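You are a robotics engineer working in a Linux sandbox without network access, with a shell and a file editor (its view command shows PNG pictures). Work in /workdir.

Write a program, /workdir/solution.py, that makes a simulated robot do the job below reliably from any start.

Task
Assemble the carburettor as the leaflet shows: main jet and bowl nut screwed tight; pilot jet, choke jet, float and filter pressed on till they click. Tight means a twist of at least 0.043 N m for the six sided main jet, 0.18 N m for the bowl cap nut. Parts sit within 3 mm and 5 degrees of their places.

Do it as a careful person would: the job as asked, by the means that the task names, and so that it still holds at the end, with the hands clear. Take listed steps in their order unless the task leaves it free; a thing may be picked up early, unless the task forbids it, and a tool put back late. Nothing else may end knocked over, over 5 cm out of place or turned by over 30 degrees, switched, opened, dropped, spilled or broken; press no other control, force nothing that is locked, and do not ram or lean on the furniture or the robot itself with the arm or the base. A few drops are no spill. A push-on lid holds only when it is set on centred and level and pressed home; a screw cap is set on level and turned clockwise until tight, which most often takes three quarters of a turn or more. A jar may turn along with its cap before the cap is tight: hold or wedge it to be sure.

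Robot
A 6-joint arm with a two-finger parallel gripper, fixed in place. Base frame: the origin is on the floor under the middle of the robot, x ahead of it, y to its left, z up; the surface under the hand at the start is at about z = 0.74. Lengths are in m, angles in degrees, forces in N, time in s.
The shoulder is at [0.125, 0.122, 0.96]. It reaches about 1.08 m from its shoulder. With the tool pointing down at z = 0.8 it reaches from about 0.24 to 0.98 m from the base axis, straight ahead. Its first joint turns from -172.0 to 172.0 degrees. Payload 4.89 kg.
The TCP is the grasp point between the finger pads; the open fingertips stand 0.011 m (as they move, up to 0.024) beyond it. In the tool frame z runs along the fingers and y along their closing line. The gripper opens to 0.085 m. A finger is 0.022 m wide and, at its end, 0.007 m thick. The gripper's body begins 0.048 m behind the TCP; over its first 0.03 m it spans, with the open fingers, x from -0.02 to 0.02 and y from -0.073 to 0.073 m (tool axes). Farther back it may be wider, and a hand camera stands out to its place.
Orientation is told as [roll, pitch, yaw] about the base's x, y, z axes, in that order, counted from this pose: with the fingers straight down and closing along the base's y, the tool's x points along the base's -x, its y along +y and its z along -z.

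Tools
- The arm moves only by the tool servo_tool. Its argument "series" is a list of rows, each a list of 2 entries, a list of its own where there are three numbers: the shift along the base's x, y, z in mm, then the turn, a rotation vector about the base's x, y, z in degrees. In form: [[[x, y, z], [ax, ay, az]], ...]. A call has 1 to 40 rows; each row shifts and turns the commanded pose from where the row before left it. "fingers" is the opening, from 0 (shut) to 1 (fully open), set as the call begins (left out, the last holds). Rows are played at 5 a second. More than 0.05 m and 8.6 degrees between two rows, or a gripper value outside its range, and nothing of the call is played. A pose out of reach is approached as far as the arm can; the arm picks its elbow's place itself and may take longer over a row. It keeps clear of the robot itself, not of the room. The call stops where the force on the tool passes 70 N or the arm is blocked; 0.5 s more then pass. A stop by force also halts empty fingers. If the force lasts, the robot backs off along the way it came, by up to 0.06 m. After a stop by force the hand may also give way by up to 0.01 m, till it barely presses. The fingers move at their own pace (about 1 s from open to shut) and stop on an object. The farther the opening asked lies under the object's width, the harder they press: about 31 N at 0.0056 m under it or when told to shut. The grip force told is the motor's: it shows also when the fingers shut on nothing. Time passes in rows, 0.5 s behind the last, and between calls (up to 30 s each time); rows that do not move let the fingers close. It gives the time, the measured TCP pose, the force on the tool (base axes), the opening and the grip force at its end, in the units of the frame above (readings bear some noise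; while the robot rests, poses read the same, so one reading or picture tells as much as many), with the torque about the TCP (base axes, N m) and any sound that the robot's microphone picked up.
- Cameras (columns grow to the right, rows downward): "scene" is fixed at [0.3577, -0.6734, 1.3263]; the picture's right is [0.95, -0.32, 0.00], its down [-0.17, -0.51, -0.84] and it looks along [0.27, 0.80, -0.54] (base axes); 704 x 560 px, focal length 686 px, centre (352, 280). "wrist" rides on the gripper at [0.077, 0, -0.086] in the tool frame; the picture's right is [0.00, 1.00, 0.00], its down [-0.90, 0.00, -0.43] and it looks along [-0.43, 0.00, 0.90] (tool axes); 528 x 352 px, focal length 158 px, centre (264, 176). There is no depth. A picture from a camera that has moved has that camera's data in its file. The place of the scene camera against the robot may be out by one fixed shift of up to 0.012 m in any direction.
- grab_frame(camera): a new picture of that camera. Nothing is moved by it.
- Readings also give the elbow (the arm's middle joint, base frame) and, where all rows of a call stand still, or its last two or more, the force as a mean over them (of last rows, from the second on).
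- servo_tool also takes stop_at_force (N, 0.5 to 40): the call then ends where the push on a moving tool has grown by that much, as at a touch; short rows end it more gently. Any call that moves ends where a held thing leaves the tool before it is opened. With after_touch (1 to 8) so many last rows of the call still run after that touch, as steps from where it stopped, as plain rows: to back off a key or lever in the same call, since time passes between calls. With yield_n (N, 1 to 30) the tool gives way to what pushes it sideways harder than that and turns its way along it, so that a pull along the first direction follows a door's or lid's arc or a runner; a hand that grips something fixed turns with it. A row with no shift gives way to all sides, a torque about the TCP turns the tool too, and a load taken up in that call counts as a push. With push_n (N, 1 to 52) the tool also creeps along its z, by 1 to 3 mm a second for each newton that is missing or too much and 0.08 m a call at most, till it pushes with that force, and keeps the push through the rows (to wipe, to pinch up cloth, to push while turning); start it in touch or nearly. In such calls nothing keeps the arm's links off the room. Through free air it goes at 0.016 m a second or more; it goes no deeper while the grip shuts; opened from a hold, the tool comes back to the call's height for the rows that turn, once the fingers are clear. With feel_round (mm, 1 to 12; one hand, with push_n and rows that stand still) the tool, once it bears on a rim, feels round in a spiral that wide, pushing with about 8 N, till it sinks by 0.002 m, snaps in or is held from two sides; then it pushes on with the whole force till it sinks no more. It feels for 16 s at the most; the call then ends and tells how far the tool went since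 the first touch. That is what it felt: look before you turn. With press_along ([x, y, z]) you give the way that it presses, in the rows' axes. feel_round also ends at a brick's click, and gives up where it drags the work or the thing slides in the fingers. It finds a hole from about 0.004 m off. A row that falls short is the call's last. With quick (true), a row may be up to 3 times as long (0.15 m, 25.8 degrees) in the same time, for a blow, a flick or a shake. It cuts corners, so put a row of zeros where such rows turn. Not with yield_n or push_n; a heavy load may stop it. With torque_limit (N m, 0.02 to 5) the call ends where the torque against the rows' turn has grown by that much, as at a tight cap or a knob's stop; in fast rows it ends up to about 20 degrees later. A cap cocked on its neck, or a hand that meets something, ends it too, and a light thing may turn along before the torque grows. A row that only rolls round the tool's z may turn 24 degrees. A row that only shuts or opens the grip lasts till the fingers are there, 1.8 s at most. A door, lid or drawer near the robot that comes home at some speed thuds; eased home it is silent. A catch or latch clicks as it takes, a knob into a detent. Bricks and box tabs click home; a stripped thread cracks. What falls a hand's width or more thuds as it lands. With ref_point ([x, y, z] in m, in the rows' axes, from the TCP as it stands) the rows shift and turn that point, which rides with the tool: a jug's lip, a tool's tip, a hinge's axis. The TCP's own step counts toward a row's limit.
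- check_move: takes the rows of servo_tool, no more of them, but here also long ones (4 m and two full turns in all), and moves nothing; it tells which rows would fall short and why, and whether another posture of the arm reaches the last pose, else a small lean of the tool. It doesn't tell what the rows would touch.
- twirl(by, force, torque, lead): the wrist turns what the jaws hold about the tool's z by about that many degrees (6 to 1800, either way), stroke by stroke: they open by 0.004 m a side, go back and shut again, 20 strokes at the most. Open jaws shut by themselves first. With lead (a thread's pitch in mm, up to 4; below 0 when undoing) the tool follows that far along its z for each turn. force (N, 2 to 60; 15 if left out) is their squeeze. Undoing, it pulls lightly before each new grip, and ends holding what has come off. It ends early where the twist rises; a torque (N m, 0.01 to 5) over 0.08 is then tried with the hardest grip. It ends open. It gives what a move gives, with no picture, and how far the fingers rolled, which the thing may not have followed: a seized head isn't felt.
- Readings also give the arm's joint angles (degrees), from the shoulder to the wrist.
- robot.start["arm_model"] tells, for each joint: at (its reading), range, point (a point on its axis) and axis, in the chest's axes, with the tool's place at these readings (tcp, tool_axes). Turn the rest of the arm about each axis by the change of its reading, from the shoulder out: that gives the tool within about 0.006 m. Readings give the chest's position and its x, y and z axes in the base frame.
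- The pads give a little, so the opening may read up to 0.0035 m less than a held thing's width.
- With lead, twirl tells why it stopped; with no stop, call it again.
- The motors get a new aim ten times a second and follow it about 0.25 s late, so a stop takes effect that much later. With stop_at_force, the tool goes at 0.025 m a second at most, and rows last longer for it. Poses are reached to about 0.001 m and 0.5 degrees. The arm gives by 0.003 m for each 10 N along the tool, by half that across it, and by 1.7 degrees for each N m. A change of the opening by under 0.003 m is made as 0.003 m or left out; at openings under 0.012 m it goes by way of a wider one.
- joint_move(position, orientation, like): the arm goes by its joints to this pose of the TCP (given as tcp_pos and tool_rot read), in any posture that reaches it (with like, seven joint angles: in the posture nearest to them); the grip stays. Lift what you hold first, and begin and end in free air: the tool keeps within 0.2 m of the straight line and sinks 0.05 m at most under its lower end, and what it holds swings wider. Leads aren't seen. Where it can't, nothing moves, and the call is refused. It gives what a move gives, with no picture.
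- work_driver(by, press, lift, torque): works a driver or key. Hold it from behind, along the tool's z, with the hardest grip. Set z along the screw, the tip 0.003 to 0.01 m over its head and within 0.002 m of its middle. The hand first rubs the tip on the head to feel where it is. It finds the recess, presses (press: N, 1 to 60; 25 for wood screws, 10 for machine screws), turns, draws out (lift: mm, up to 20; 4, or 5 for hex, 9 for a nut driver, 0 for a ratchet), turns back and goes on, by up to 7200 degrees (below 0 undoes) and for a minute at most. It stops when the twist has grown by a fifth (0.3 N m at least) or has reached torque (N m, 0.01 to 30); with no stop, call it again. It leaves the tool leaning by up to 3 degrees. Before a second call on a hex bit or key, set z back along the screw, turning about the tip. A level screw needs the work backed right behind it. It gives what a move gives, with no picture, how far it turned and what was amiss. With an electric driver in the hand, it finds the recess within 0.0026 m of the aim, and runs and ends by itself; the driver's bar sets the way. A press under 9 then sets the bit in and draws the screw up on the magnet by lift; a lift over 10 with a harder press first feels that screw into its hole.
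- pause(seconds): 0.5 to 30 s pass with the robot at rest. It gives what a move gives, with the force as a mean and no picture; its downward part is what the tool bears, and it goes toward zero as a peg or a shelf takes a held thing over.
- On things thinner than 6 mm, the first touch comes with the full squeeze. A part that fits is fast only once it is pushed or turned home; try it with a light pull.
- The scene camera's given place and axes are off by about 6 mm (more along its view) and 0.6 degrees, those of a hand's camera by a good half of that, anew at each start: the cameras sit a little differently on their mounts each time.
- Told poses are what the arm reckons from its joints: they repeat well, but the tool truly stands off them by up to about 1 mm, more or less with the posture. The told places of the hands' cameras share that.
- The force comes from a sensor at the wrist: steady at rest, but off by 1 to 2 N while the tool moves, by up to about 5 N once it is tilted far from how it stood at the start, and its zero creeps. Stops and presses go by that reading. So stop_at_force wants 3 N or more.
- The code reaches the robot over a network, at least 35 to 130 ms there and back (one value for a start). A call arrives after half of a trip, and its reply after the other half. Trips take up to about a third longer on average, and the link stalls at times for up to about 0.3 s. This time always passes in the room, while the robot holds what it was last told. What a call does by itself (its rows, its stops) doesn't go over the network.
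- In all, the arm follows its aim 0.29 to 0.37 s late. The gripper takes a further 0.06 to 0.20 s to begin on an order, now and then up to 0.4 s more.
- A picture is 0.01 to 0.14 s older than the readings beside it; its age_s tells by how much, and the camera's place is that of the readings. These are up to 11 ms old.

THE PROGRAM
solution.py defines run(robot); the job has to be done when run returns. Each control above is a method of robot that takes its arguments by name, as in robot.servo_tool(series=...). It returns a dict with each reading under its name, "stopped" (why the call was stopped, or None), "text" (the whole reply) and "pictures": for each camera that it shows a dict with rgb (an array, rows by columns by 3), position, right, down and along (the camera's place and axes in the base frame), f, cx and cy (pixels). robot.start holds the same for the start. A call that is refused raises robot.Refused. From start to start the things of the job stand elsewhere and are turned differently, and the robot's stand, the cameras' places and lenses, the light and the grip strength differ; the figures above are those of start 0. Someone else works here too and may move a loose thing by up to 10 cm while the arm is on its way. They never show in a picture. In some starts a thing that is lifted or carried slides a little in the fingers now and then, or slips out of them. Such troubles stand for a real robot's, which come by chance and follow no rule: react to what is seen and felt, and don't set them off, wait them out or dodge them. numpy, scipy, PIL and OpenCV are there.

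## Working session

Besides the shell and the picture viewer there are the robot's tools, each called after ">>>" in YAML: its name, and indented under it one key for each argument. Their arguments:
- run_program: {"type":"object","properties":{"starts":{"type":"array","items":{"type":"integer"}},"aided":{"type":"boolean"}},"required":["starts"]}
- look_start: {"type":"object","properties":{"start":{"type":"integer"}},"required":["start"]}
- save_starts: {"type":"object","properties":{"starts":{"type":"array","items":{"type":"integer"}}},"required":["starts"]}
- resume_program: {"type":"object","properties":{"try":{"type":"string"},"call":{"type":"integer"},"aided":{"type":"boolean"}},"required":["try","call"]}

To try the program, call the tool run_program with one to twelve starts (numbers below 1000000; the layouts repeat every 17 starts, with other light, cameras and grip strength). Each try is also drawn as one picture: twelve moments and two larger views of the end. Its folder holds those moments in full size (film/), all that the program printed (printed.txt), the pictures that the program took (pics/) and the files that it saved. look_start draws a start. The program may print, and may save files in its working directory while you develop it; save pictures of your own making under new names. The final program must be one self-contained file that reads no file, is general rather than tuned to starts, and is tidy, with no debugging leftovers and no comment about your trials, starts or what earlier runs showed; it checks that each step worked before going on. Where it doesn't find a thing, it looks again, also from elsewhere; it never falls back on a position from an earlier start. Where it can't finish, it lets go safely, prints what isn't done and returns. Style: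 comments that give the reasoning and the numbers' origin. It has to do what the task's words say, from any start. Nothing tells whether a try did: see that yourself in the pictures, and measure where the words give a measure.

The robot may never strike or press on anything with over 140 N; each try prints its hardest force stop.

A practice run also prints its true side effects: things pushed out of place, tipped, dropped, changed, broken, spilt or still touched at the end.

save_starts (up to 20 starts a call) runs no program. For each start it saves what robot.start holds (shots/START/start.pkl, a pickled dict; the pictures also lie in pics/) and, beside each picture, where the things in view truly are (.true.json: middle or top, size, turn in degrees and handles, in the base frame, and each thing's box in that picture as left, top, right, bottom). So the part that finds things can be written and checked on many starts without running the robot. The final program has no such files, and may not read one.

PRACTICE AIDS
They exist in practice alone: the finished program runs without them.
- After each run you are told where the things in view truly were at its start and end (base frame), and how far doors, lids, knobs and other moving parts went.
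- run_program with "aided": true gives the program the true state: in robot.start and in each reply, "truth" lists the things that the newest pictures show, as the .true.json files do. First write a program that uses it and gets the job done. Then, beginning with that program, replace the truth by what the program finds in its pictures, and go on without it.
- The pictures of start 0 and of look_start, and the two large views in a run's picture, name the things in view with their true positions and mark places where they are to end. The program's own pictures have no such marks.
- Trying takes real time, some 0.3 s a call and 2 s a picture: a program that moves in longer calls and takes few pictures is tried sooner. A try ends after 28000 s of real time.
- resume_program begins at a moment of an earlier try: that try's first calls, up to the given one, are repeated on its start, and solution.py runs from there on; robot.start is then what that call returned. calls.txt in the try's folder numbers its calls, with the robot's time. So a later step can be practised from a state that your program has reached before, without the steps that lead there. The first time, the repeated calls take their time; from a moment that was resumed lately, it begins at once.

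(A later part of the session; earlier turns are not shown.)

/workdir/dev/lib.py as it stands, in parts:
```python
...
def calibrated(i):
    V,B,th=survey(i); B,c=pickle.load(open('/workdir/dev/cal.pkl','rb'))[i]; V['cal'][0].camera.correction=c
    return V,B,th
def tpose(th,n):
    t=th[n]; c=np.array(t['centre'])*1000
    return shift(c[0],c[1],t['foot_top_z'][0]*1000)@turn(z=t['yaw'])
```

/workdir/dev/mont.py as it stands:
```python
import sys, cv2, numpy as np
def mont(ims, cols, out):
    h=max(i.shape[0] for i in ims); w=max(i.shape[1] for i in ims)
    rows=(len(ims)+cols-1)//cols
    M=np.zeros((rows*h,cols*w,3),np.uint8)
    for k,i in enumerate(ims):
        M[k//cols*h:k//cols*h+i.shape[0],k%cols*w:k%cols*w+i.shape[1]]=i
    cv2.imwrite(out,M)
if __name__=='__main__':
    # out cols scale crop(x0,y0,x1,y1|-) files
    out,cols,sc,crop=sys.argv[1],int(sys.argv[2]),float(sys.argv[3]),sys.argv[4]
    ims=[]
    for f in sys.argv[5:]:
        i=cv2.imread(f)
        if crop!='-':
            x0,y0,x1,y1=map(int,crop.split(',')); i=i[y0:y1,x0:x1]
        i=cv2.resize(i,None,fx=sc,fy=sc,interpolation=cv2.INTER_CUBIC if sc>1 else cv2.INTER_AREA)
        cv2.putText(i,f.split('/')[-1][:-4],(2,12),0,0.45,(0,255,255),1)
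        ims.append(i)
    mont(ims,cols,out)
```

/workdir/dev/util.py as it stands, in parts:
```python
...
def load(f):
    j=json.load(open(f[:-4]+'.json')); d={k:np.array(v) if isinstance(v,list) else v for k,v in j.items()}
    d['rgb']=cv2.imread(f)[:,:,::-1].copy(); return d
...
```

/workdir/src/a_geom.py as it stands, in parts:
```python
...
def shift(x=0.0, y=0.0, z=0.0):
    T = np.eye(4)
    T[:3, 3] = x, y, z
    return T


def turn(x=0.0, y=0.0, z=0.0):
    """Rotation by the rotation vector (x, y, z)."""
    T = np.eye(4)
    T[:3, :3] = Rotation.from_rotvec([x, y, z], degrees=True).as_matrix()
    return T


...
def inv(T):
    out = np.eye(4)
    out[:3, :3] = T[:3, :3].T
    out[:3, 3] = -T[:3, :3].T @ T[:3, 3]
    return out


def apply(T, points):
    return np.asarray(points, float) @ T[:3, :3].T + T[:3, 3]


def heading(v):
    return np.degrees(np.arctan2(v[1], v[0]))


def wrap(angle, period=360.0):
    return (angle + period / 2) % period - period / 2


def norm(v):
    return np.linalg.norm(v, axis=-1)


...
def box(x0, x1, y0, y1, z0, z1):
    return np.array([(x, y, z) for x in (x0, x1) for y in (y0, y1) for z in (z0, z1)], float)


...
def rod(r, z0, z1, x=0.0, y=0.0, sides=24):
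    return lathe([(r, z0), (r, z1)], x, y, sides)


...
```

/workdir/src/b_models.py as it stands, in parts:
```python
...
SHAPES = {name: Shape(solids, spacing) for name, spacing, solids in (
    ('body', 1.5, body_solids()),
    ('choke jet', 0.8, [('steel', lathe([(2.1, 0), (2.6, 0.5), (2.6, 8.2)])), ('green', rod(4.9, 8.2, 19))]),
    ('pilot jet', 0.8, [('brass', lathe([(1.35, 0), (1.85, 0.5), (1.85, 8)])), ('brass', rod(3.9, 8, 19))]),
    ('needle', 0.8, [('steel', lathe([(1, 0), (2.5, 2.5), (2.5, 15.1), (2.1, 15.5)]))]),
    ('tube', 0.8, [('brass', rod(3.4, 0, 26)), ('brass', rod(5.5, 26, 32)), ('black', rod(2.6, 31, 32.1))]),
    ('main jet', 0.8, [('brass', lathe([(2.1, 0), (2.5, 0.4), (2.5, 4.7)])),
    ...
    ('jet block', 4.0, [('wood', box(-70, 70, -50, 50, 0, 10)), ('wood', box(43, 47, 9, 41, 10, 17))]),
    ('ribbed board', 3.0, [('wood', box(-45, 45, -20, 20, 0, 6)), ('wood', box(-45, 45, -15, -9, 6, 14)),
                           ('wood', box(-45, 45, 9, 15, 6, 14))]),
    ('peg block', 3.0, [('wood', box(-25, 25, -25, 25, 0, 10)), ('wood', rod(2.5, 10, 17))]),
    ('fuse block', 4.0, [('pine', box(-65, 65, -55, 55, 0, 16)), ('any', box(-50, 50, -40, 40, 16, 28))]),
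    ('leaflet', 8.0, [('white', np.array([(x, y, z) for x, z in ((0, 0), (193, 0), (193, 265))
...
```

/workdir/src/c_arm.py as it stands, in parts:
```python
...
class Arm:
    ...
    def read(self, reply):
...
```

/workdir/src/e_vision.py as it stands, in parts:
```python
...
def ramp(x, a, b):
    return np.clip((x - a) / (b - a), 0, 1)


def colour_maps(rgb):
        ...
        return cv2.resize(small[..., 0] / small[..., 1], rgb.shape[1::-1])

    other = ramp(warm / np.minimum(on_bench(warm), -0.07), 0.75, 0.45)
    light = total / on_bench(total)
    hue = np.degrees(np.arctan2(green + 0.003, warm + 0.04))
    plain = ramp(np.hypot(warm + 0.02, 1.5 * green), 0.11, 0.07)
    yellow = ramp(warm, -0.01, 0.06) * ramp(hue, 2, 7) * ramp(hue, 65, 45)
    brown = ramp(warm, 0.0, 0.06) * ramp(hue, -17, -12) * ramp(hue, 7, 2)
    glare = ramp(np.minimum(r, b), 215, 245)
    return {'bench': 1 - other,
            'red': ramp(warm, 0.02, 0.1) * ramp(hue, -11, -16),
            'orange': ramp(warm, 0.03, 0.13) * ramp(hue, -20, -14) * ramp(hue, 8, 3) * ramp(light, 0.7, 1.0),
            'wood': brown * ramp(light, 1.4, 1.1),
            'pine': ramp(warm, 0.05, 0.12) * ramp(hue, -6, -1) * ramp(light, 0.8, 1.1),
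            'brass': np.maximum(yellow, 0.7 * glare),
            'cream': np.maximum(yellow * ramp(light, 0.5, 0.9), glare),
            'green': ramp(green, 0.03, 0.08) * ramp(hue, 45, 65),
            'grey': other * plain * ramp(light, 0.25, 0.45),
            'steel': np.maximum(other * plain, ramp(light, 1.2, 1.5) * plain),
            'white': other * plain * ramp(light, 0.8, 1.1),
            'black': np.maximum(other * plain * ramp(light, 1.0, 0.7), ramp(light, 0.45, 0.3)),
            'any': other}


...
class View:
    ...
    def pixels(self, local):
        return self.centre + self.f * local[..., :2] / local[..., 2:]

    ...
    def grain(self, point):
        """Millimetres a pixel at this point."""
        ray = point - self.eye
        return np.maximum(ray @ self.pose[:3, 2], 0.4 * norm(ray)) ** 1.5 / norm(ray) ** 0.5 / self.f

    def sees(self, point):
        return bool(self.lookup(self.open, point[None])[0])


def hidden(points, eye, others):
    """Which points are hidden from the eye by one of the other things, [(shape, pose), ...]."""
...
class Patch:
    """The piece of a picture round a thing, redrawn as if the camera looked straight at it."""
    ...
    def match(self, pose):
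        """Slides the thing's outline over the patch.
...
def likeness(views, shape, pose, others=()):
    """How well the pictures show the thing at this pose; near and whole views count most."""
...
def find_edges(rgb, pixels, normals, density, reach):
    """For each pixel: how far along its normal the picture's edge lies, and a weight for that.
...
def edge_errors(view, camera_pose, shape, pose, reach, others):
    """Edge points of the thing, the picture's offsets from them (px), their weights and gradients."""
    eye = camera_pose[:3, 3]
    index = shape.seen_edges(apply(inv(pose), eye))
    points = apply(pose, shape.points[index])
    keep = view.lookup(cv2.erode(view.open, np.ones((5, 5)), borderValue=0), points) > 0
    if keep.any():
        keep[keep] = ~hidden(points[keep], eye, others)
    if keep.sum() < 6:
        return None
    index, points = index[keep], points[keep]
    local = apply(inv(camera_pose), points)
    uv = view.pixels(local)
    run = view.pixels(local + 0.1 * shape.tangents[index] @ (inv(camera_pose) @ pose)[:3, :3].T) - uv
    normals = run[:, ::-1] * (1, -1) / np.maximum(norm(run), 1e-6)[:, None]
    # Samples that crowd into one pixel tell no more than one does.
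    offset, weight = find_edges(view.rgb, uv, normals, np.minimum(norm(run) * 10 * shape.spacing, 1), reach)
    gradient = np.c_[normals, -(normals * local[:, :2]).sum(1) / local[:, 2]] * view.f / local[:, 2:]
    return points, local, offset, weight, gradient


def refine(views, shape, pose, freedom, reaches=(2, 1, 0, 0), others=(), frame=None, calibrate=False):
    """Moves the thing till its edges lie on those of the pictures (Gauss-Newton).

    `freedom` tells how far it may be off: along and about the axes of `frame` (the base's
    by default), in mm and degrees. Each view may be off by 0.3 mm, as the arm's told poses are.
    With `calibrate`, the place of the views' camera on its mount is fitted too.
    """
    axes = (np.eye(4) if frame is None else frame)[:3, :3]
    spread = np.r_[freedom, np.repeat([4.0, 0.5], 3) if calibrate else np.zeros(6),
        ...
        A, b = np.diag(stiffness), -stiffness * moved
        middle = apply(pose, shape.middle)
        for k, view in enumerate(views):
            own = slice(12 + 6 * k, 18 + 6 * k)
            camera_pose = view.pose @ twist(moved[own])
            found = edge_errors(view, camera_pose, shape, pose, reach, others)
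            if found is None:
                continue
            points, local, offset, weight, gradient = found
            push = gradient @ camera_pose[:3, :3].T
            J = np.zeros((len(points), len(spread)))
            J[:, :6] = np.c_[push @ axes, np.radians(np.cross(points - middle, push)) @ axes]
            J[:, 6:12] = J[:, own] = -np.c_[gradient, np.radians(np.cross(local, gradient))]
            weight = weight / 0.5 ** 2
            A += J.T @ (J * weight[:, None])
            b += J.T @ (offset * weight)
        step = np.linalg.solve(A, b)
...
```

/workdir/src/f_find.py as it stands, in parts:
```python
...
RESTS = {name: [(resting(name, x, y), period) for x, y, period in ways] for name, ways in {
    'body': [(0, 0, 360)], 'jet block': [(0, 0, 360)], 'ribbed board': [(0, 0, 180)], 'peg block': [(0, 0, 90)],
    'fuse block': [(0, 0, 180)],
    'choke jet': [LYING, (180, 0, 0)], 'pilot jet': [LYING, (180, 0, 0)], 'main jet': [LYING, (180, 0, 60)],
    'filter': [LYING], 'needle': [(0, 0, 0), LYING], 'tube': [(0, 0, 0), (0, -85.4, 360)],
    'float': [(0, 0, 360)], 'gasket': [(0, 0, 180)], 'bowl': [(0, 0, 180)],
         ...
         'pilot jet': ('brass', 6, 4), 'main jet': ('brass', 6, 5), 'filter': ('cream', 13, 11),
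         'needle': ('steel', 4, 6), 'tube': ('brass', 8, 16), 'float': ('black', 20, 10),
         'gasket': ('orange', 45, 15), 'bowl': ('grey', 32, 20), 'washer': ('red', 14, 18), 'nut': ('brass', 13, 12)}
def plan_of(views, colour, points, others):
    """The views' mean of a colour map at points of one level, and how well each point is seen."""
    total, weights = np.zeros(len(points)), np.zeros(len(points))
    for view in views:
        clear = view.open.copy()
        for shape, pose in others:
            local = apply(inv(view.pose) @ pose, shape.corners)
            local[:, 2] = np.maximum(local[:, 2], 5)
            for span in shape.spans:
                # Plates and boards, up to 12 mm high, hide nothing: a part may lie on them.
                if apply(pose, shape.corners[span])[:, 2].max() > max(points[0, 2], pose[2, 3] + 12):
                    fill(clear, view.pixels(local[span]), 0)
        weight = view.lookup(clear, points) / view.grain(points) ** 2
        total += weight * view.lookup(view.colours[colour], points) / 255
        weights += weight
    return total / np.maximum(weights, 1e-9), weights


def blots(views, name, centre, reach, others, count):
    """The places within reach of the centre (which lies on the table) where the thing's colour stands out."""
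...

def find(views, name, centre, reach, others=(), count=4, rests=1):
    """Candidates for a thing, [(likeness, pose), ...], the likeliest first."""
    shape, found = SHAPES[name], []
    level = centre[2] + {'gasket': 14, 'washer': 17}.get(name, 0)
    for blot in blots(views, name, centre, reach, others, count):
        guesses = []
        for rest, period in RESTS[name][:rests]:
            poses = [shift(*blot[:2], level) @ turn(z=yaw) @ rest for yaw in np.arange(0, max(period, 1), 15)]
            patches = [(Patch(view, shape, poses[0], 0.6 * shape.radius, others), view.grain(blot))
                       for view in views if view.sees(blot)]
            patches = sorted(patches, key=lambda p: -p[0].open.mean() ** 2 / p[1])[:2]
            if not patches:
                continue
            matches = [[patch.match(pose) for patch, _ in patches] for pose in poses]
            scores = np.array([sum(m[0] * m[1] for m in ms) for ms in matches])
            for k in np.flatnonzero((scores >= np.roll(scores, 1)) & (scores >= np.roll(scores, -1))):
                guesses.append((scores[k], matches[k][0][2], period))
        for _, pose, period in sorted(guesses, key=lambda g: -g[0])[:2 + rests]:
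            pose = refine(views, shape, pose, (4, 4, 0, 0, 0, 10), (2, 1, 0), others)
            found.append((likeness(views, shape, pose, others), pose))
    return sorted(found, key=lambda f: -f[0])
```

View /workdir/v/a.png

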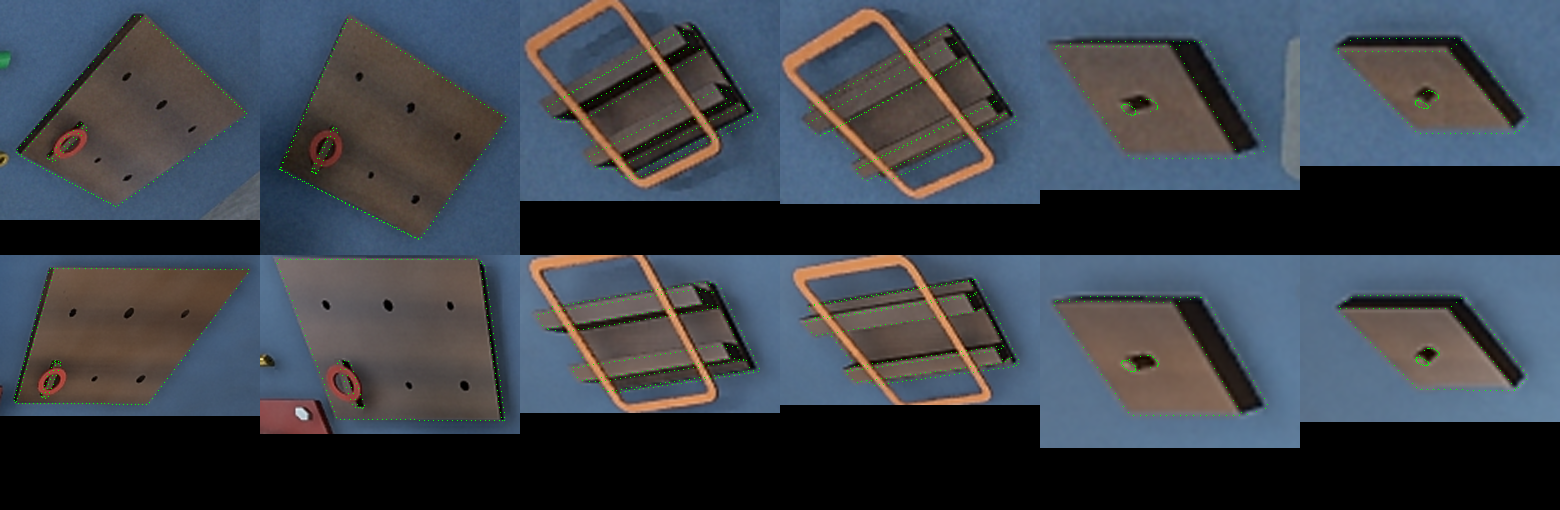

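View /workdir/v/b.png

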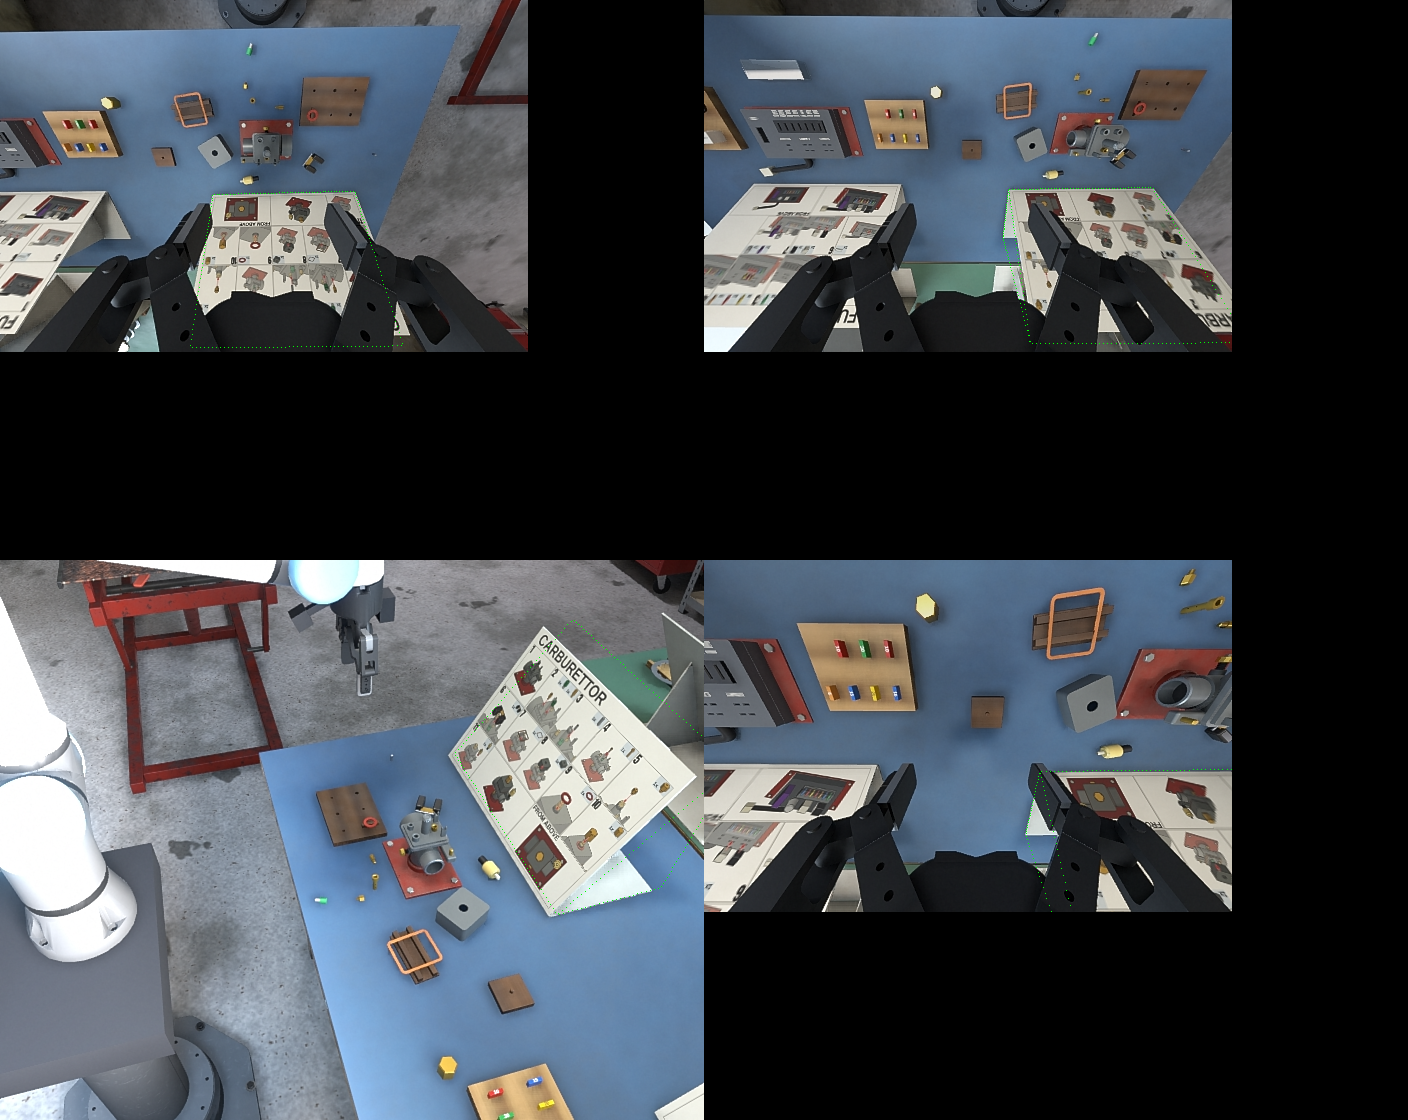

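```bash
cd /workdir && python3 - <<'E'
s=open('src/b_models.py').read()
s=s.replace("""[('wood', box(-45, 45, -20, 20, 0, 6)), ('wood', box(-45, 45, -15, -9, 6, 14)),
                           ('wood', box(-45, 45, 9, 15, 6, 14))]""","""[('wood', box(-45, 45, -20, 20, 0, 6)), ('wood', box(-45, 45, -16, -8, 6, 14)),
                           ('wood', box(-45, 45, 8, 16, 6, 14))]""")
s=s.replace("('any', box(-50, 50, -40, 40, 16, 28))","('pine', box(-48, 48, -38, 38, 16, 24))")
open('src/b_models.py','w').write(s)
s=open('src/f_find.py').read()
a=s.index('def find(')
s=s[:a]+'''def best_views(views, point, others, count=4):
    """The views that show this point, the sharpest first."""
    views = sorted((view for view in views if view.sees(point)), key=lambda view: view.grain(point))
    return [view for view in views if not hidden(point[None], view.eye, others)[0]][:count]


def find(views, name, centre, reach, others=(), count=4, rests=1):
    """Candidates for a thing, [(likeness, pose), ...], the likeliest first."""
    shape, found = SHAPES[name], []
    level = centre[2] + {'gasket': 14, 'washer': 17}.get(name, 0)
    for blot in blots(views, name, centre, reach, others, count):
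        near, guesses = best_views(views, blot, others), []
        for rest, period in RESTS[name][:rests] if near else ():
            poses = [shift(*blot[:2], level) @ turn(z=yaw) @ rest for yaw in np.arange(0, max(period, 1), 15)]
            patches = [Patch(view, shape, poses[0], 0.6 * shape.radius, others) for view in near[:2]]
            matches = [max((patch.match(pose) for patch in patches), key=lambda m: m[0] * m[1]) for pose in poses]
            scores = np.array([score * shown for score, shown, _ in matches])
            for k in np.flatnonzero((scores >= np.roll(scores, 1)) & (scores >= np.roll(scores, -1))):
                guesses.append((scores[k], matches[k][2]))
        for _, pose in sorted(guesses, key=lambda g: -g[0])[:2 + rests]:
            pose = refine(near, shape, pose, (4, 4, 0, 0, 0, 10), (2, 1, 0), others)
            found.append((likeness(near, shape, pose, others), pose))
    return sorted(found, key=lambda f: -f[0])


def find_leaflets(views, body):
    """Poses of the leaflets behind the body: a 420 mm lower edge, with white behind it and bench before it."""
    step = 3.0
    x, y = np.mgrid[-40:360:step, -1000:600:step]
    points = apply(body, np.c_[x.ravel(), y.ravel(), np.zeros(x.size)])
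    white, bench = (plan_of(views, c, points, [(SHAPES['body'], body)])[0] for c in ('white', 'bench'))
    plan = (white - bench).reshape(x.shape).astype(np.float32)
    dx, dy = np.mgrid[-105:106:step, -240:241:step]
    scores, yaws = [], np.arange(-20.0, 21.0)
    for yaw in yaws:
        u, v = np.tensordot(turn(z=-yaw)[:2, :2], [dx, dy], 1)
        sheet = (u > 0) & (u < 12) & (np.abs(v) < 210)
        around = (u > -12) & (u < 12) & ~sheet
        scores.append(cv2.filter2D(plan, -1, (sheet / sheet.sum() - around / around.sum()).astype(np.float32)))
    scores, found = np.array(scores), []
    while scores.max() > 0.5:
        k, i, j = np.unravel_index(scores.argmax(), scores.shape)
        found.append((scores.max(), body @ shift(x[i, j], y[i, j]) @ turn(z=yaws[k])))
        scores[:, np.abs(y - y[i, j]) < 420] = 0
    return found
'''
open('src/f_find.py','w').write(s)
E
cd dev && cat > t7.py <<'E'
from lib import *
from multiprocessing import Pool
cv2.setNumThreads(1)
def one(i):
    V,B,th=calibrated(i); vs=V['low']+V['cal']+V['over']; t=time.time()
    L=find_leaflets(V['low']+V['over'],B); s='%2d '%i
    for sc,T in L: s+=' L%.2f %s %.0f'%(sc,(inv(B)@T)[:2,3].round(),heading((inv(B)@T)[:3,0]))
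    if 'leaflet' in th: D=inv(L[0][1])@tpose(th,'leaflet')@turn(z=90)@shift(-96.5); s+=' err %s %.1f'%(D[:2,3].round(),heading(D[:3,0]))
    return s+' %.1fs'%(time.time()-t)
with Pool(2) as p: print('\n'.join(p.map(one,range(17))))
E
OMP_NUM_THREADS=1 python3 t7.py
```

```text
 0  L1.80 [ 140. -688.] -0 L1.66 [110.  92.] -1 err [-32. 780.] -1.3 0.5s
 1  L1.79 [ 140. -688.] -0 L1.70 [173.  92.] -2 err [ 31. 779.] -2.0 0.5s
 2  L1.77 [179.   2.] 14 L1.69 [ 143. -694.] -0 0.5s
 3  L1.70 [152. -85.] -0 L1.66 [ 143. -688.] -1 0.5s
 4  L1.75 [ 140. -691.] -0 L1.63 [179.  62.] -2 err [ 35. 747.] -2.2 0.5s
 5  L1.69 [ 140. -694.] -0 L1.66 [173.  50.] 3 err [ 33. 736.] 2.8 0.6s
 6  L1.71 [ 140. -694.] 0 L1.69 [170. -19.] 3 err [ 30. 669.] 2.7 0.5s
 7  L1.71 [ 140. -697.] 0 L1.63 [137.  77.] -1 err [ -3. 774.] -1.2 0.5s
 8  L1.80 [ 140. -691.] -0 L1.61 [188.  74.] -9 err [ 45. 761.] -9.3 0.5s
 9  L1.73 [ 137. -691.] 0 L1.56 [188.  80.] -11 err [ 49. 764.] -11.4 0.5s
10  L1.81 [ 140. -691.] 0 L1.66 [176.  92.] -2 err [ 33. 783.] -2.3 0.5s
11  L1.72 [164. -70.] 1 L1.71 [ 143. -694.] 0 err [-0. -1.] 1.0 0.5s
12  L1.73 [182. -82.] 12 L1.71 [ 140. -694.] 0 err [-1.  8.] -0.0 0.6s
13  L1.77 [ 140. -694.] 0 L1.69 [149. -49.] -2 err [  8. 646.] -2.1 0.5s
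14  L1.73 [ 140. -691.] -0 L1.68 [161. -88.] 8 err [ 19. 602.] 8.7 0.5s
15  L1.68 [158.  47.] 1 L1.64 [ 143. -694.] -0 err [-2.  3.] -0.1 0.5s
16  L1.87 [ 140. -691.] -0 L1.73 [170. -37.] -0 err [ 30. 653.] -0.2 0.5s
```

```bash
cd /workdir && sed -i 's/found.append((scores.max(), body @ shift(x\[i, j\], y\[i, j\]) @ turn(z=yaws\[k\])))/found.append(body @ shift(x[i, j], y[i, j]) @ turn(z=yaws[k]))/; s/while scores.max() > 0.5/while scores.max() > 1.0/' src/f_find.py && cd dev && cat > t8.py <<'E'
from lib import *
from multiprocessing import Pool
cv2.setNumThreads(1)
ORDER=['fuse block','jet block','bowl','gasket','ribbed board','peg block','float','filter','washer','nut','choke jet','tube','pilot jet','main jet','needle']
def one(i):
    V,B,th=calibrated(i); vs=V['low']+V['cal']+V['over']; t=time.time()
    others=[(SHAPES['body'],B)]+[(SHAPES['leaflet'],L) for L in find_leaflets(V['low']+V['over'],B)]
    out={}
    for n in ORDER:
        f=find(vs,n,B[:3,3],480,others,count=8 if n in('tube','pilot jet','main jet','needle') else 3)
        sh=SHAPES[n]; M=[apply(T,sh.middle) for s,T in f]
        ref=np.array(th[n]['centre'])*1000 if n in th else M[0]
        good=[k for k in range(len(f)) if norm((M[k]-ref)[:2])<6]
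        bad=[k for k in range(len(f)) if norm((M[k]-ref)[:2])>12]
        g=f[good[0]] if good else (0,None)
        ye=0
        if good and n in th:
            per=RESTS[n][0][1]; T=g[1]@inv(RESTS[n][0][0]); ye=wrap(heading(T[:3,0])-th[n]['yaw'],per) if per else 0
        out[n]=(g[0],f[bad[0]][0] if bad else 0,norm((M[good[0]]-ref)[:2]) if good else 99,ye,g[1],M[bad[0]] if bad else None)
        if good and n not in('tube','pilot jet','main jet'): others.append((sh,g[1]))
    return out,time.time()-t
if __name__=='__main__':
    with Pool(2) as p: R=p.map(one,range(17))
    pickle.dump(R,open('parts.pkl','wb'))
    print([round(t) for o,t in R])
    for n in ORDER:
        print('%-12s'%n,' '.join('%2d/%-2d'%(o[n][0]*100,o[n][1]*100) for o,t in R),' err max %.1f'%max(o[n][2] for o,t in R),' yaw',sorted(round(abs(o[n][3])) for o,t in R)[-3:])
E
OMP_NUM_THREADS=1 python3 t8.py
```

```text
[30, 32, 31, 29, 30, 31, 33, 34, 32, 33, 32, 35, 33, 38, 33, 34, 36]
fuse block   56/7  61/20 60/4  62/6  49/2  61/3  57/2  57/13 45/2  54/1  48/2  60/6  63/3  61/12 44/-1 62/44 60/3   err max 1.7  yaw [0, 0, 0]
jet block    64/45 78/45 64/50 83/38 79/16 73/38 80/43 77/43 69/39 63/33 83/11 71/36 67/42 56/46 55/50 70/29 76/38  err max 4.1  yaw [180, 180, 180]
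bowl         66/19 69/40  0/45 75/25 67/40 72/40 65/13 62/27 55/31 72/32 67/42 62/50 72/36 77/42 68/14 70/23 61/24  err max 99.0  yaw [1, 1, 1]
gasket       57/7  68/6  70/6  69/9  54/7  70/7  69/4  63/5  70/9  64/8  57/7  60/7  75/8  70/8  59/7  53/7  68/4   err max 3.2  yaw [3, 5, 6]
ribbed board  0/51 74/45 62/51 75/49  0/46 54/46  0/50  0/45 76/43 66/42  0/49 63/41 61/46 56/47  0/38 67/44 74/43  err max 99.0  yaw [8, 9, 9]
peg block    68/36 73/49 72/34 76/47 68/43 75/36 69/41 70/38 69/35 69/38 66/44 73/41 75/38 74/37 59/31 75/42  0/40  err max 99.0  yaw [7, 9, 11]
float        61/23 57/16 54/12 67/15 64/19 57/17 56/35 54/27 71/14 59/18 76/20 64/24 59/19 60/22 68/26 73/25 47/15  err max 2.3  yaw [3, 4, 4]
filter       72/32 77/40 71/35 80/32 62/31 79/35 73/36 76/31 68/31 71/37 60/34 74/25 69/31 79/29 65/17 77/25 77/33  err max 2.4  yaw [2, 5, 88]
washer       66/15 80/15 77/14  0/15 81/19 69/16 73/13 85/22  0/21  0/23 86/15 80/13 77/14 77/18  0/20  0/17 83/23  err max 99.0  yaw [0, 0, 0]
nut          83/18 85/9  81/14 86/11 82/11 83/0  73/23 71/28 74/11 79/18 78/13 83/13 82/0  80/32 68/27 82/16 84/14  err max 1.9  yaw [16, 23, 25]
choke jet    75/56 77/26 83/55 82/63 76/62 80/46 81/53 78/46 76/18 75/68 80/46 79/56 77/61 83/65 79/64 81/46 85/53  err max 2.1  yaw [4, 5, 5]
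tube         36/23 51/12 37/21 13/11 49/18 17/14 47/19 33/18 49/23 31/21 36/21 38/21 34/25 40/23 48/22 29/20 28/13  err max 4.6  yaw [0, 0, 0]
pilot jet    81/59 80/60 63/59 83/62 77/72 73/68 65/59 77/61 79/52 78/68 76/59 70/60 72/63 79/46 70/50 79/56 78/63  err max 3.3  yaw [6, 6, 9]
main jet     76/61 72/73 75/64 78/72 84/72 79/62 68/61 75/66 64/76 72/68 79/64 76/66 74/60 26/68 57/62 82/64 70/70  err max 2.4  yaw [11, 16, 178]
needle        0/42 53/43 33/22  0/61  0/37  0/52  0/30  0/43  0/39  0/35  0/42  0/49  0/28  0/63  0/56  0/52  0/40  err max 99.0  yaw [0, 0, 0]
```

```bash
cd /workdir/dev && cat > t9.py <<'E'
from lib import *
n=sys.argv[1]; col=sys.argv[2]; H=int(sys.argv[3]); ims=[]
for i in map(int,sys.argv[4:]):
    V,B,th=calibrated(i); vs=V['low']+V['cal']+V['over']
    if n not in th: continue
    p=np.array(th[n]['centre'])*1000
    for v in best_views(vs,p,[(SHAPES['body'],B)],3):
        uv=v.pixels(apply(inv(v.pose),p)); c=cv2.getRectSubPix(v.rgb,(H,H),tuple(map(float,uv)))[:,:,::-1]
        m=cv2.getRectSubPix(v.colours[col],(H,H),tuple(map(float,uv)))
        im=np.vstack([cv2.resize(c,(90,90),interpolation=cv2.INTER_CUBIC),cv2.resize(np.dstack([m]*3),(90,90),interpolation=cv2.INTER_NEAREST)])
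        cv2.putText(im,'%d %.1f'%(i,v.grain(p)),(1,10),0,.35,(0,255,255)); ims.append(im)
mont(ims,15,'../v/%s.png'%n.replace(' ','_'))
E
python3 t9.py needle steel 26 0 3 4 5 6 7 8 9 10 11 12 13 14 15 16; python3 t9.py tube brass 40 3 5 9 12 16;  python3 -c "
import cv2,numpy as np
cv2.imwrite('../v/a.png',np.vstack([cv2.imread('../v/needle.png'),cv2.imread('../v/tube.png')]))"
```

```text
(no output)
```

View /workdir/v/a.png

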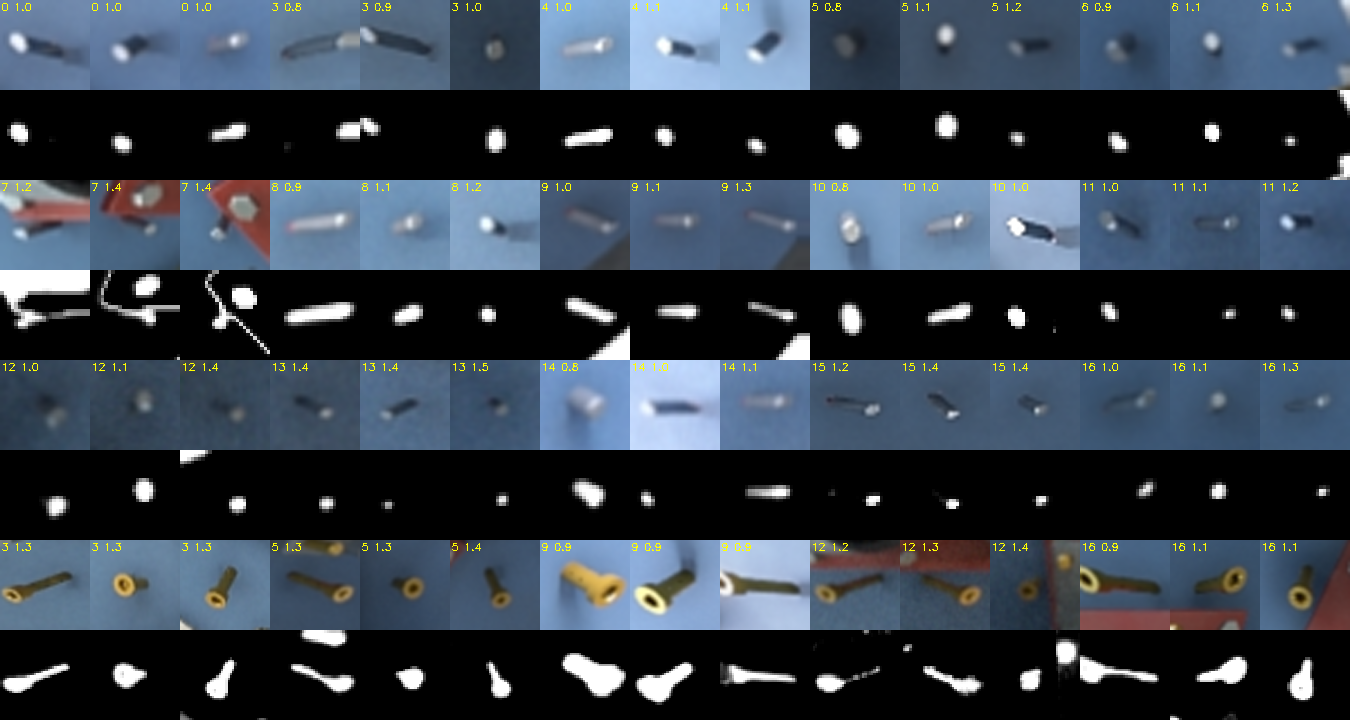

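```bash
cd /workdir && python3 - <<'E'
s=open('src/b_models.py').read()
s=s.replace("('black', rod(2.6, 31, 32.1))","('brass', rod(2.6, 31, 32.1))")
open('src/b_models.py','w').write(s)
s=open('src/e_vision.py').read()
s=s.replace("""    glare = ramp(np.minimum(r, b), 215, 245)
""","""    glare = ramp(np.minimum(r, b), 215, 245)
    # Polished steel mirrors the bench, so it often shows only as a streak darker or lighter than it.
    streak = ramp(np.abs(np.log(total / (3.0 * cv2.medianBlur((total / 3.1).astype(np.uint8), 15) * 3.1 / 3))), 0.06, 0.2)
""".replace("(3.0 * cv2.medianBlur((total / 3.1).astype(np.uint8), 15) * 3.1 / 3)","(3.1 * cv2.medianBlur((total / 3.1).astype(np.uint8), 15))"))
s=s.replace("""            'steel': np.maximum(other * plain, ramp(light, 1.2, 1.5) * plain),
""","""            'steel': np.maximum(other * plain, streak * np.maximum(1 - other, plain)),
""")
s=s.replace('''def refine(''','''def edge_support(views, shape, pose, others=()):
    """The share of the thing's edges that the pictures show where they should be."""
    met = total = 0.0
    for view in views:
        found = edge_errors(view, view.pose, shape, pose, 0, others)
        if found is not None:
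            weight = 1 / view.grain(pose[:3, 3]) ** 2
            met, total = met + weight * found[3].sum(), total + weight * found[5].sum()
    return met / total if total else 0.0


def refine(''')
s=s.replace("""    offset, weight = find_edges(view.rgb, uv, normals, np.minimum(norm(run) * 10 * shape.spacing, 1), reach)
""","""    density = np.minimum(norm(run) * 10 * shape.spacing, 1)
    offset, weight = find_edges(view.rgb, uv, normals, density, reach)
""").replace("return points, local, offset, weight, gradient","return points, local, offset, weight, gradient, density").replace("points, local, offset, weight, gradient = found","points, local, offset, weight, gradient, _ = found")
open('src/e_vision.py','w').write(s)
s=open('src/f_find.py').read()
s=s.replace("""            for span in shape.spans:
                # Plates and boards, up to 12 mm high, hide nothing: a part may lie on them.
                if apply(pose, shape.corners[span])[:, 2].max() > max(points[0, 2], pose[2, 3] + 12):
""","""            heights = apply(pose, shape.corners)[:, 2]
            for (own, _), span in zip(shape.solids, shape.spans):
                # A part may lie on a low plate or board, and shows there unless it has the same colour.
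                if own == colour or heights[span].max() > min(heights.min() + 12, points[0, 2] + 9):
""").replace("'needle': ('steel', 4, 6)","'needle': ('steel', 4, 11)")
s=s.replace("heights[span].max() > min(heights.min() + 12, points[0, 2] + 9)","not (own in ('red', 'wood') and colour != 'bench')")
s=s.replace("""            heights = apply(pose, shape.corners)[:, 2]
""","").replace("""if own == colour or not (own in ('red', 'wood') and colour != 'bench'):""","""if own == colour or own not in ('red', 'wood'):""").replace("on a low plate or board","on the red plate or a board")
open('src/f_find.py','w').write(s)
E
cd dev && cat > t8.py <<'E'
from lib import *
from multiprocessing import Pool
cv2.setNumThreads(1)
ORDER=['fuse block','jet block','bowl','peg block','gasket','float','filter','washer','nut','choke jet','tube','pilot jet','main jet','needle']
def one(i):
    V,B,th=calibrated(i); vs=V['low']+V['cal']+V['over']; t=time.time()
    others=[(SHAPES['body'],B)]+[(SHAPES['leaflet'],L) for L in find_leaflets(V['low']+V['over'],B)]
    out={}; late=[]
    for n in ORDER:
        if n=='needle': others+=late
        f=find(vs,n,B[:3,3],480,others,count=8 if n=='needle' else 4)
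        sh=SHAPES[n]; M=[apply(T,sh.middle) for s,T in f]
        es=[edge_support(best_views(vs,m,others),sh,T,others) for m,(s,T) in zip(M,f)]
        ref=np.array(th[n]['centre'])*1000 if n in th else None
        out[n]=(ref,th[n]['yaw'] if n in th else None,[(s,e,m,T) for (s,T),e,m in zip(f,es,M)])
        good=[k for k in range(len(f)) if ref is None or norm((M[k]-ref)[:2])<6]
        if good:
            (late if n in('pilot jet','main jet') else others).append((sh,f[good[0]][1]))
            if n=='gasket': others.append((SHAPES['ribbed board'],shift(z=-14)@f[good[0]][1]))
    return out,time.time()-t,B
def report(R,w):
    for n in ORDER:
        row=[];errs=[];yaws=[]
        for o,t,B in R:
            ref,yaw,f=o[n]; f=sorted(f,key=lambda c:-(c[0]*(1-w)+w*c[1])); sc=[c[0]*(1-w)+w*c[1] for c in f]
            if ref is None: ref=f[0][2]
            g=[k for k,c in enumerate(f) if norm((c[2]-ref)[:2])<6]; b=[k for k,c in enumerate(f) if norm((c[2]-ref)[:2])>12]
            row.append('%2d/%-2d'%(sc[g[0]]*100 if g else 0,sc[b[0]]*100 if b else 0))
            if g:
                errs.append(norm((f[g[0]][2]-ref)[:2])); per=RESTS[n][0][1]
                if yaw is not None and per: yaws.append(round(abs(wrap(heading((f[g[0]][3]@inv(RESTS[n][0][0]))[:3,0])-yaw,per))))
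        print('%-10s'%n,' '.join(row),'e%.1f'%max(errs),sorted(yaws)[-3:])
if __name__=='__main__':
    with Pool(2) as p: R=p.map(one,range(17))
    pickle.dump(R,open('parts.pkl','wb'))
    print([round(r[1]) for r in R]); report(R,0); report(R,1)
E
OMP_NUM_THREADS=1 python3 t8.py
```

```text
[34, 35, 38, 36, 36, 42, 43, 38, 40, 41, 38, 41, 38, 34, 34, 36, 34]
fuse block 56/7  61/20 60/5  62/6  49/2  61/3  57/2  57/13 45/2  54/7  48/2  60/6  63/3  61/12 44/2  62/44 60/3  e1.7 [0, 0, 0]
jet block  64/45 78/45 64/50 83/38 79/17 73/38 80/43 77/43 69/39 63/33 83/14 71/36 67/42 56/46 55/50 70/29 76/38 e4.1 [180, 180, 180]
bowl       66/20 69/40  0/45 75/37 67/40 72/40 65/24 62/27 55/44 71/32 67/42 62/50 72/36 77/45 68/26 70/38 61/24 e2.2 [1, 1, 1]
peg block  68/32 73/46 72/39 76/34 68/31 75/28 69/26 70/15 69/49 69/31 66/29 73/43 75/37 74/39 59/15 75/32  0/40 e3.9 [7, 9, 11]
gasket     57/7  68/6  70/6  69/11 54/7  70/7  69/4  63/7  70/9  64/8  57/7  60/7  75/8  70/8  59/7  53/6  68/4  e3.2 [3, 5, 6]
float      61/23 58/16 54/18 66/19 64/19 56/17 56/35 50/27 69/14 59/18 75/20 56/24 59/19 60/22 63/26 71/25 47/25 e2.3 [4, 5, 8]
filter     72/32 77/40 71/35 80/36 62/31 79/35 73/36 76/31 68/31 71/37 60/34 74/25 69/31 79/29 65/20 77/25 77/33 e2.4 [2, 5, 88]
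washer     66/11 80/12 77/10 85/10 81/9  69/10 73/10 85/10 76/11 65/12 86/10 80/11 77/10 77/9  60/12 82/10 83/12 e1.7 []
nut        83/22 85/21 81/14 84/14 82/19 83/7  73/23 71/28 74/21 79/18 78/19 83/13 82/24 80/32 68/27 82/16 84/14 e1.9 [16, 23, 25]
choke jet  73/56 70/38 82/74 78/62 63/58 77/52 75/53 77/49 68/42 68/68 78/49 74/71 72/53 80/65 70/91 78/47 82/52 e2.2 [5, 5, 8]
tube       56/26 71/14 71/30 71/19 73/10 63/7  78/9  74/25 71/20 65/16 64/19 70/12 58/18 83/12 66/21 78/14 70/21 e2.2 []
pilot jet  81/59 80/60 63/59 83/63 77/72 73/68 65/59 77/61 79/52 78/68 76/59 70/60 72/63 79/28 70/50 79/56 78/63 e3.3 [6, 6, 9]
main jet   76/61 72/73 75/64 78/72 84/72 79/62 68/61 75/66 64/76 72/68 79/64 76/66 74/60 26/68 57/62 82/64 70/70 e2.4 [11, 16, 178]
needle     67/48 34/29 31/30 75/59 68/41 79/30  0/34 44/31 67/42  0/63 63/39  0/69 70/37  0/50 47/45  0/47  0/61 e1.7 []
fuse block 34/7  35/3  28/5  44/7  41/5  36/6  31/10 32/7  41/10 28/6  42/10 39/7  34/3  33/10 32/5  30/11 40/4  e1.7 [0, 0, 0]
jet block  45/21 50/24 18/22 24/15 65/11 16/7  49/15 39/7  57/16 35/5  47/11 16/6  36/6  14/9  37/39 65/13 12/8  e4.1 [180, 180, 180]
bowl       52/17 60/5   0/12 74/3  53/5  70/14 46/11 40/13 63/10 59/4  41/16 54/15 57/3  39/6  53/13 66/9  66/20 e2.2 [1, 1, 1]
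peg block  34/15 48/16 57/20 52/15 47/15 38/12 33/15 53/17 43/14 21/12 49/23 35/12 33/12 53/13 31/13 55/18  0/15 e3.9 [7, 9, 11]
gasket     26/10 50/10 60/11 59/14 32/12 47/5  50/10 40/10 48/15 45/4  43/17 32/16 50/8  58/15 41/10 28/9  50/11 e3.2 [3, 5, 6]
float      43/5  34/11 50/15 37/9  39/8  39/7  42/14 39/14 45/7  44/12 39/9  33/15 29/4  48/10 42/7  47/9  39/10 e2.3 [4, 4, 8]
filter     33/11 46/13 46/13 45/29 40/19 40/15 48/17 40/16 37/16 34/18 29/23 52/13 38/13 53/10 44/11 52/14 46/10 e2.4 [2, 5, 88]
washer     56/10 52/9  56/10 58/11 61/11 56/9  58/9  53/12 57/10 44/9  58/12 53/10 55/6  56/10 52/8  61/10 59/9  e1.7 []
nut        47/7  34/6  57/11 53/8  37/12 45/9  44/12 31/8  48/14 31/11 36/19 45/8  42/7  50/7  39/14 55/6  49/7  e1.9 [16, 23, 25]
choke jet  41/54 29/51 50/71 48/63 48/85 42/34 42/34 46/58 46/44 42/49 49/49 44/44 41/26 38/52 40/36 56/62 55/73 e2.2 [5, 5, 8]
tube       41/7  49/9  50/9  61/30 60/11 55/8  46/7  46/10 42/11 26/9  45/24 54/7  42/12 46/9  56/11 62/9  58/10 e2.2 []
pilot jet  48/23 56/27 49/32 55/35 43/28 45/28 38/24 64/32 52/29 40/41 40/34 38/21 38/23 46/18 37/23 53/21 54/38 e3.3 [6, 6, 9]
main jet   61/22 55/31 51/39 49/31 42/41 39/28 33/33 49/36 44/37 47/68 45/38 51/33 36/27 23/29 45/28 52/29 42/38 e5.6 [11, 16, 179]
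needle     49/67 35/29 42/35 51/28 47/23 56/41  0/44 41/24 41/21  0/34 49/60  0/26 50/20  0/40 26/64  0/33  0/57 e1.7 []
```

```bash
cd /workdir/dev && cat > t10.py <<'E'
from lib import *
R=pickle.load(open('parts.pkl','rb'))
for n,ii in (('choke jet',(2,3,9,11,14)),('bowl',(2,)),('peg block',(16,)),('main jet',(8,13)),('needle',(0,3,6,9,11,13,15,16))):
  for i in ii:
    o,t,B=R[i]; ref,yaw,f=o[n]
    seen=[]
    for c in f:
        if all(norm(c[2]-s[2])>10 for s in seen): seen.append(c)
    print(n,i,'ref',apply(inv(B),ref)[:2].round(),' '.join('%s:%d/%d'%(apply(inv(B),c[2])[:2].round().astype(int),c[0]*100,c[1]*100) for c in seen))
E
python3 t10.py
```

```text
choke jet 2 ref [-88.  88.] [-88  87]:82/50 [-366  248]:74/24 [-365  211]:40/31 [-386  238]:23/34 [-390  247]:14/71
choke jet 3 ref [ 53. 102.] [ 53 102]:78/48 [-369  252]:62/0 [-365  240]:61/0 [-361  207]:35/48 [-416  262]:26/51 [-353  241]:19/14
choke jet 9 ref [  -1. -147.] [-367  253]:68/0 [  -1 -148]:68/42 [-364  239]:58/0 [-357  218]:30/33 [-365  209]:29/24 [-352  209]:28/22
choke jet 11 ref [-103.   82.] [-104   81]:74/44 [-368  251]:71/28 [-357  212]:46/16
choke jet 14 ref [-115.  -47.] [-366  249]:91/31 [-116  -49]:70/40 [-354  213]:54/19 [-423  218]:23/29 [-410  214]:13/27
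bowl 2 ref [-179. -176.] [-372  313]:45/5 [-243   10]:37/3 [-242  200]:26/4 [-226   12]:24/2 [ -14 -170]:3/12 [  -7 -137]:-2/10
peg block 16 ref [  40. -270.] [  39 -279]:60/19 [-26 241]:40/0 [-102 -167]:39/15 [-16 152]:38/0
main jet 8 ref [104.  -3.] [ 81 249]:76/36 [103  -5]:64/36 [-224 -418]:13/10 [ 21 154]:0/0
main jet 13 ref [-51. -15.] [ 55 163]:68/27 [-51 -13]:26/23 [129 230]:21/0 [-227 -412]:14/9
needle 0 ref [ -81. -131.] [ -80 -132]:67/49 [ -93 -248]:48/0 [-382  243]:45/54 [ 108 -116]:36/20 [ -67 -259]:31/35 [-63 -17]:29/0 [115 297]:29/28
needle 3 ref [-94.   7.] [-94   7]:75/51 [402 129]:59/25 [ 190 -297]:51/17 [-187  125]:45/27 [350 128]:40/25 [373 128]:40/28 [-182   92]:39/22
needle 6 ref [  30. -127.] [ 186 -234]:34/24 [103 156]:28/0 [ 336 -228]:25/21 [ 359 -225]:25/44 [-112   13]:22/9 [-386  229]:22/29 [-376  232]:16/38
needle 9 ref [-26. 343.] [287 283]:63/11 [276 283]:55/8 [ 318 -166]:32/22 [-370  236]:28/0 [217 222]:16/20 [178  53]:14/13 [-389  231]:10/34
needle 11 ref [-148.  142.] [363 200]:69/0 [-360  245]:46/26 [ 168 -274]:28/25 [162 138]:25/18 [-433  199]:19/25 [337 257]:0/0 [ 337 -276]:-19/0
needle 13 ref [91.  6.] [348 176]:50/27 [112 243]:39/0 [252 168]:37/34 [ 147 -258]:36/33 [262 164]:32/6 [158 163]:20/16 [-420  257]:18/40 [ 44 -81]:15/22
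needle 15 ref [ 37. 280.] [110 -71]:47/27 [ 163 -159]:34/22 [263 260]:27/33 [ -79 -218]:22/17 [158 257]:22/28 [ -76 -434]:6/20 [  33 -414]:0/0
needle 16 ref [-75. 326.] [ 326 -247]:61/57 [ -60 -281]:36/0 [173 170]:31/21 [-133   89]:30/24 [ 171 -242]:23/23 [264 181]:20/22 [276 181]:19/20 [-413  248]:6/44
```

```bash
cd /workdir/dev && cat > t11.py <<'E'
from lib import *
ims=[]
for i in range(17):
    V,B,th=calibrated(i); vs=V['low']+V['over']
    x,y=np.mgrid[-420:400:5,-560:520:5]; pts=apply(B,np.c_[x.ravel(),y.ravel(),np.zeros(x.size)])
    p,w=plan_of(vs,'bench',pts,[]); im=(p.reshape(x.shape)*255).astype(np.uint8); im=np.dstack([im]*3); im[w.reshape(x.shape)==0]=(0,0,120)
    ims.append(im)
mont(ims,6,'../v/a.png')
E
python3 t11.py
```

```text
(no output)
```

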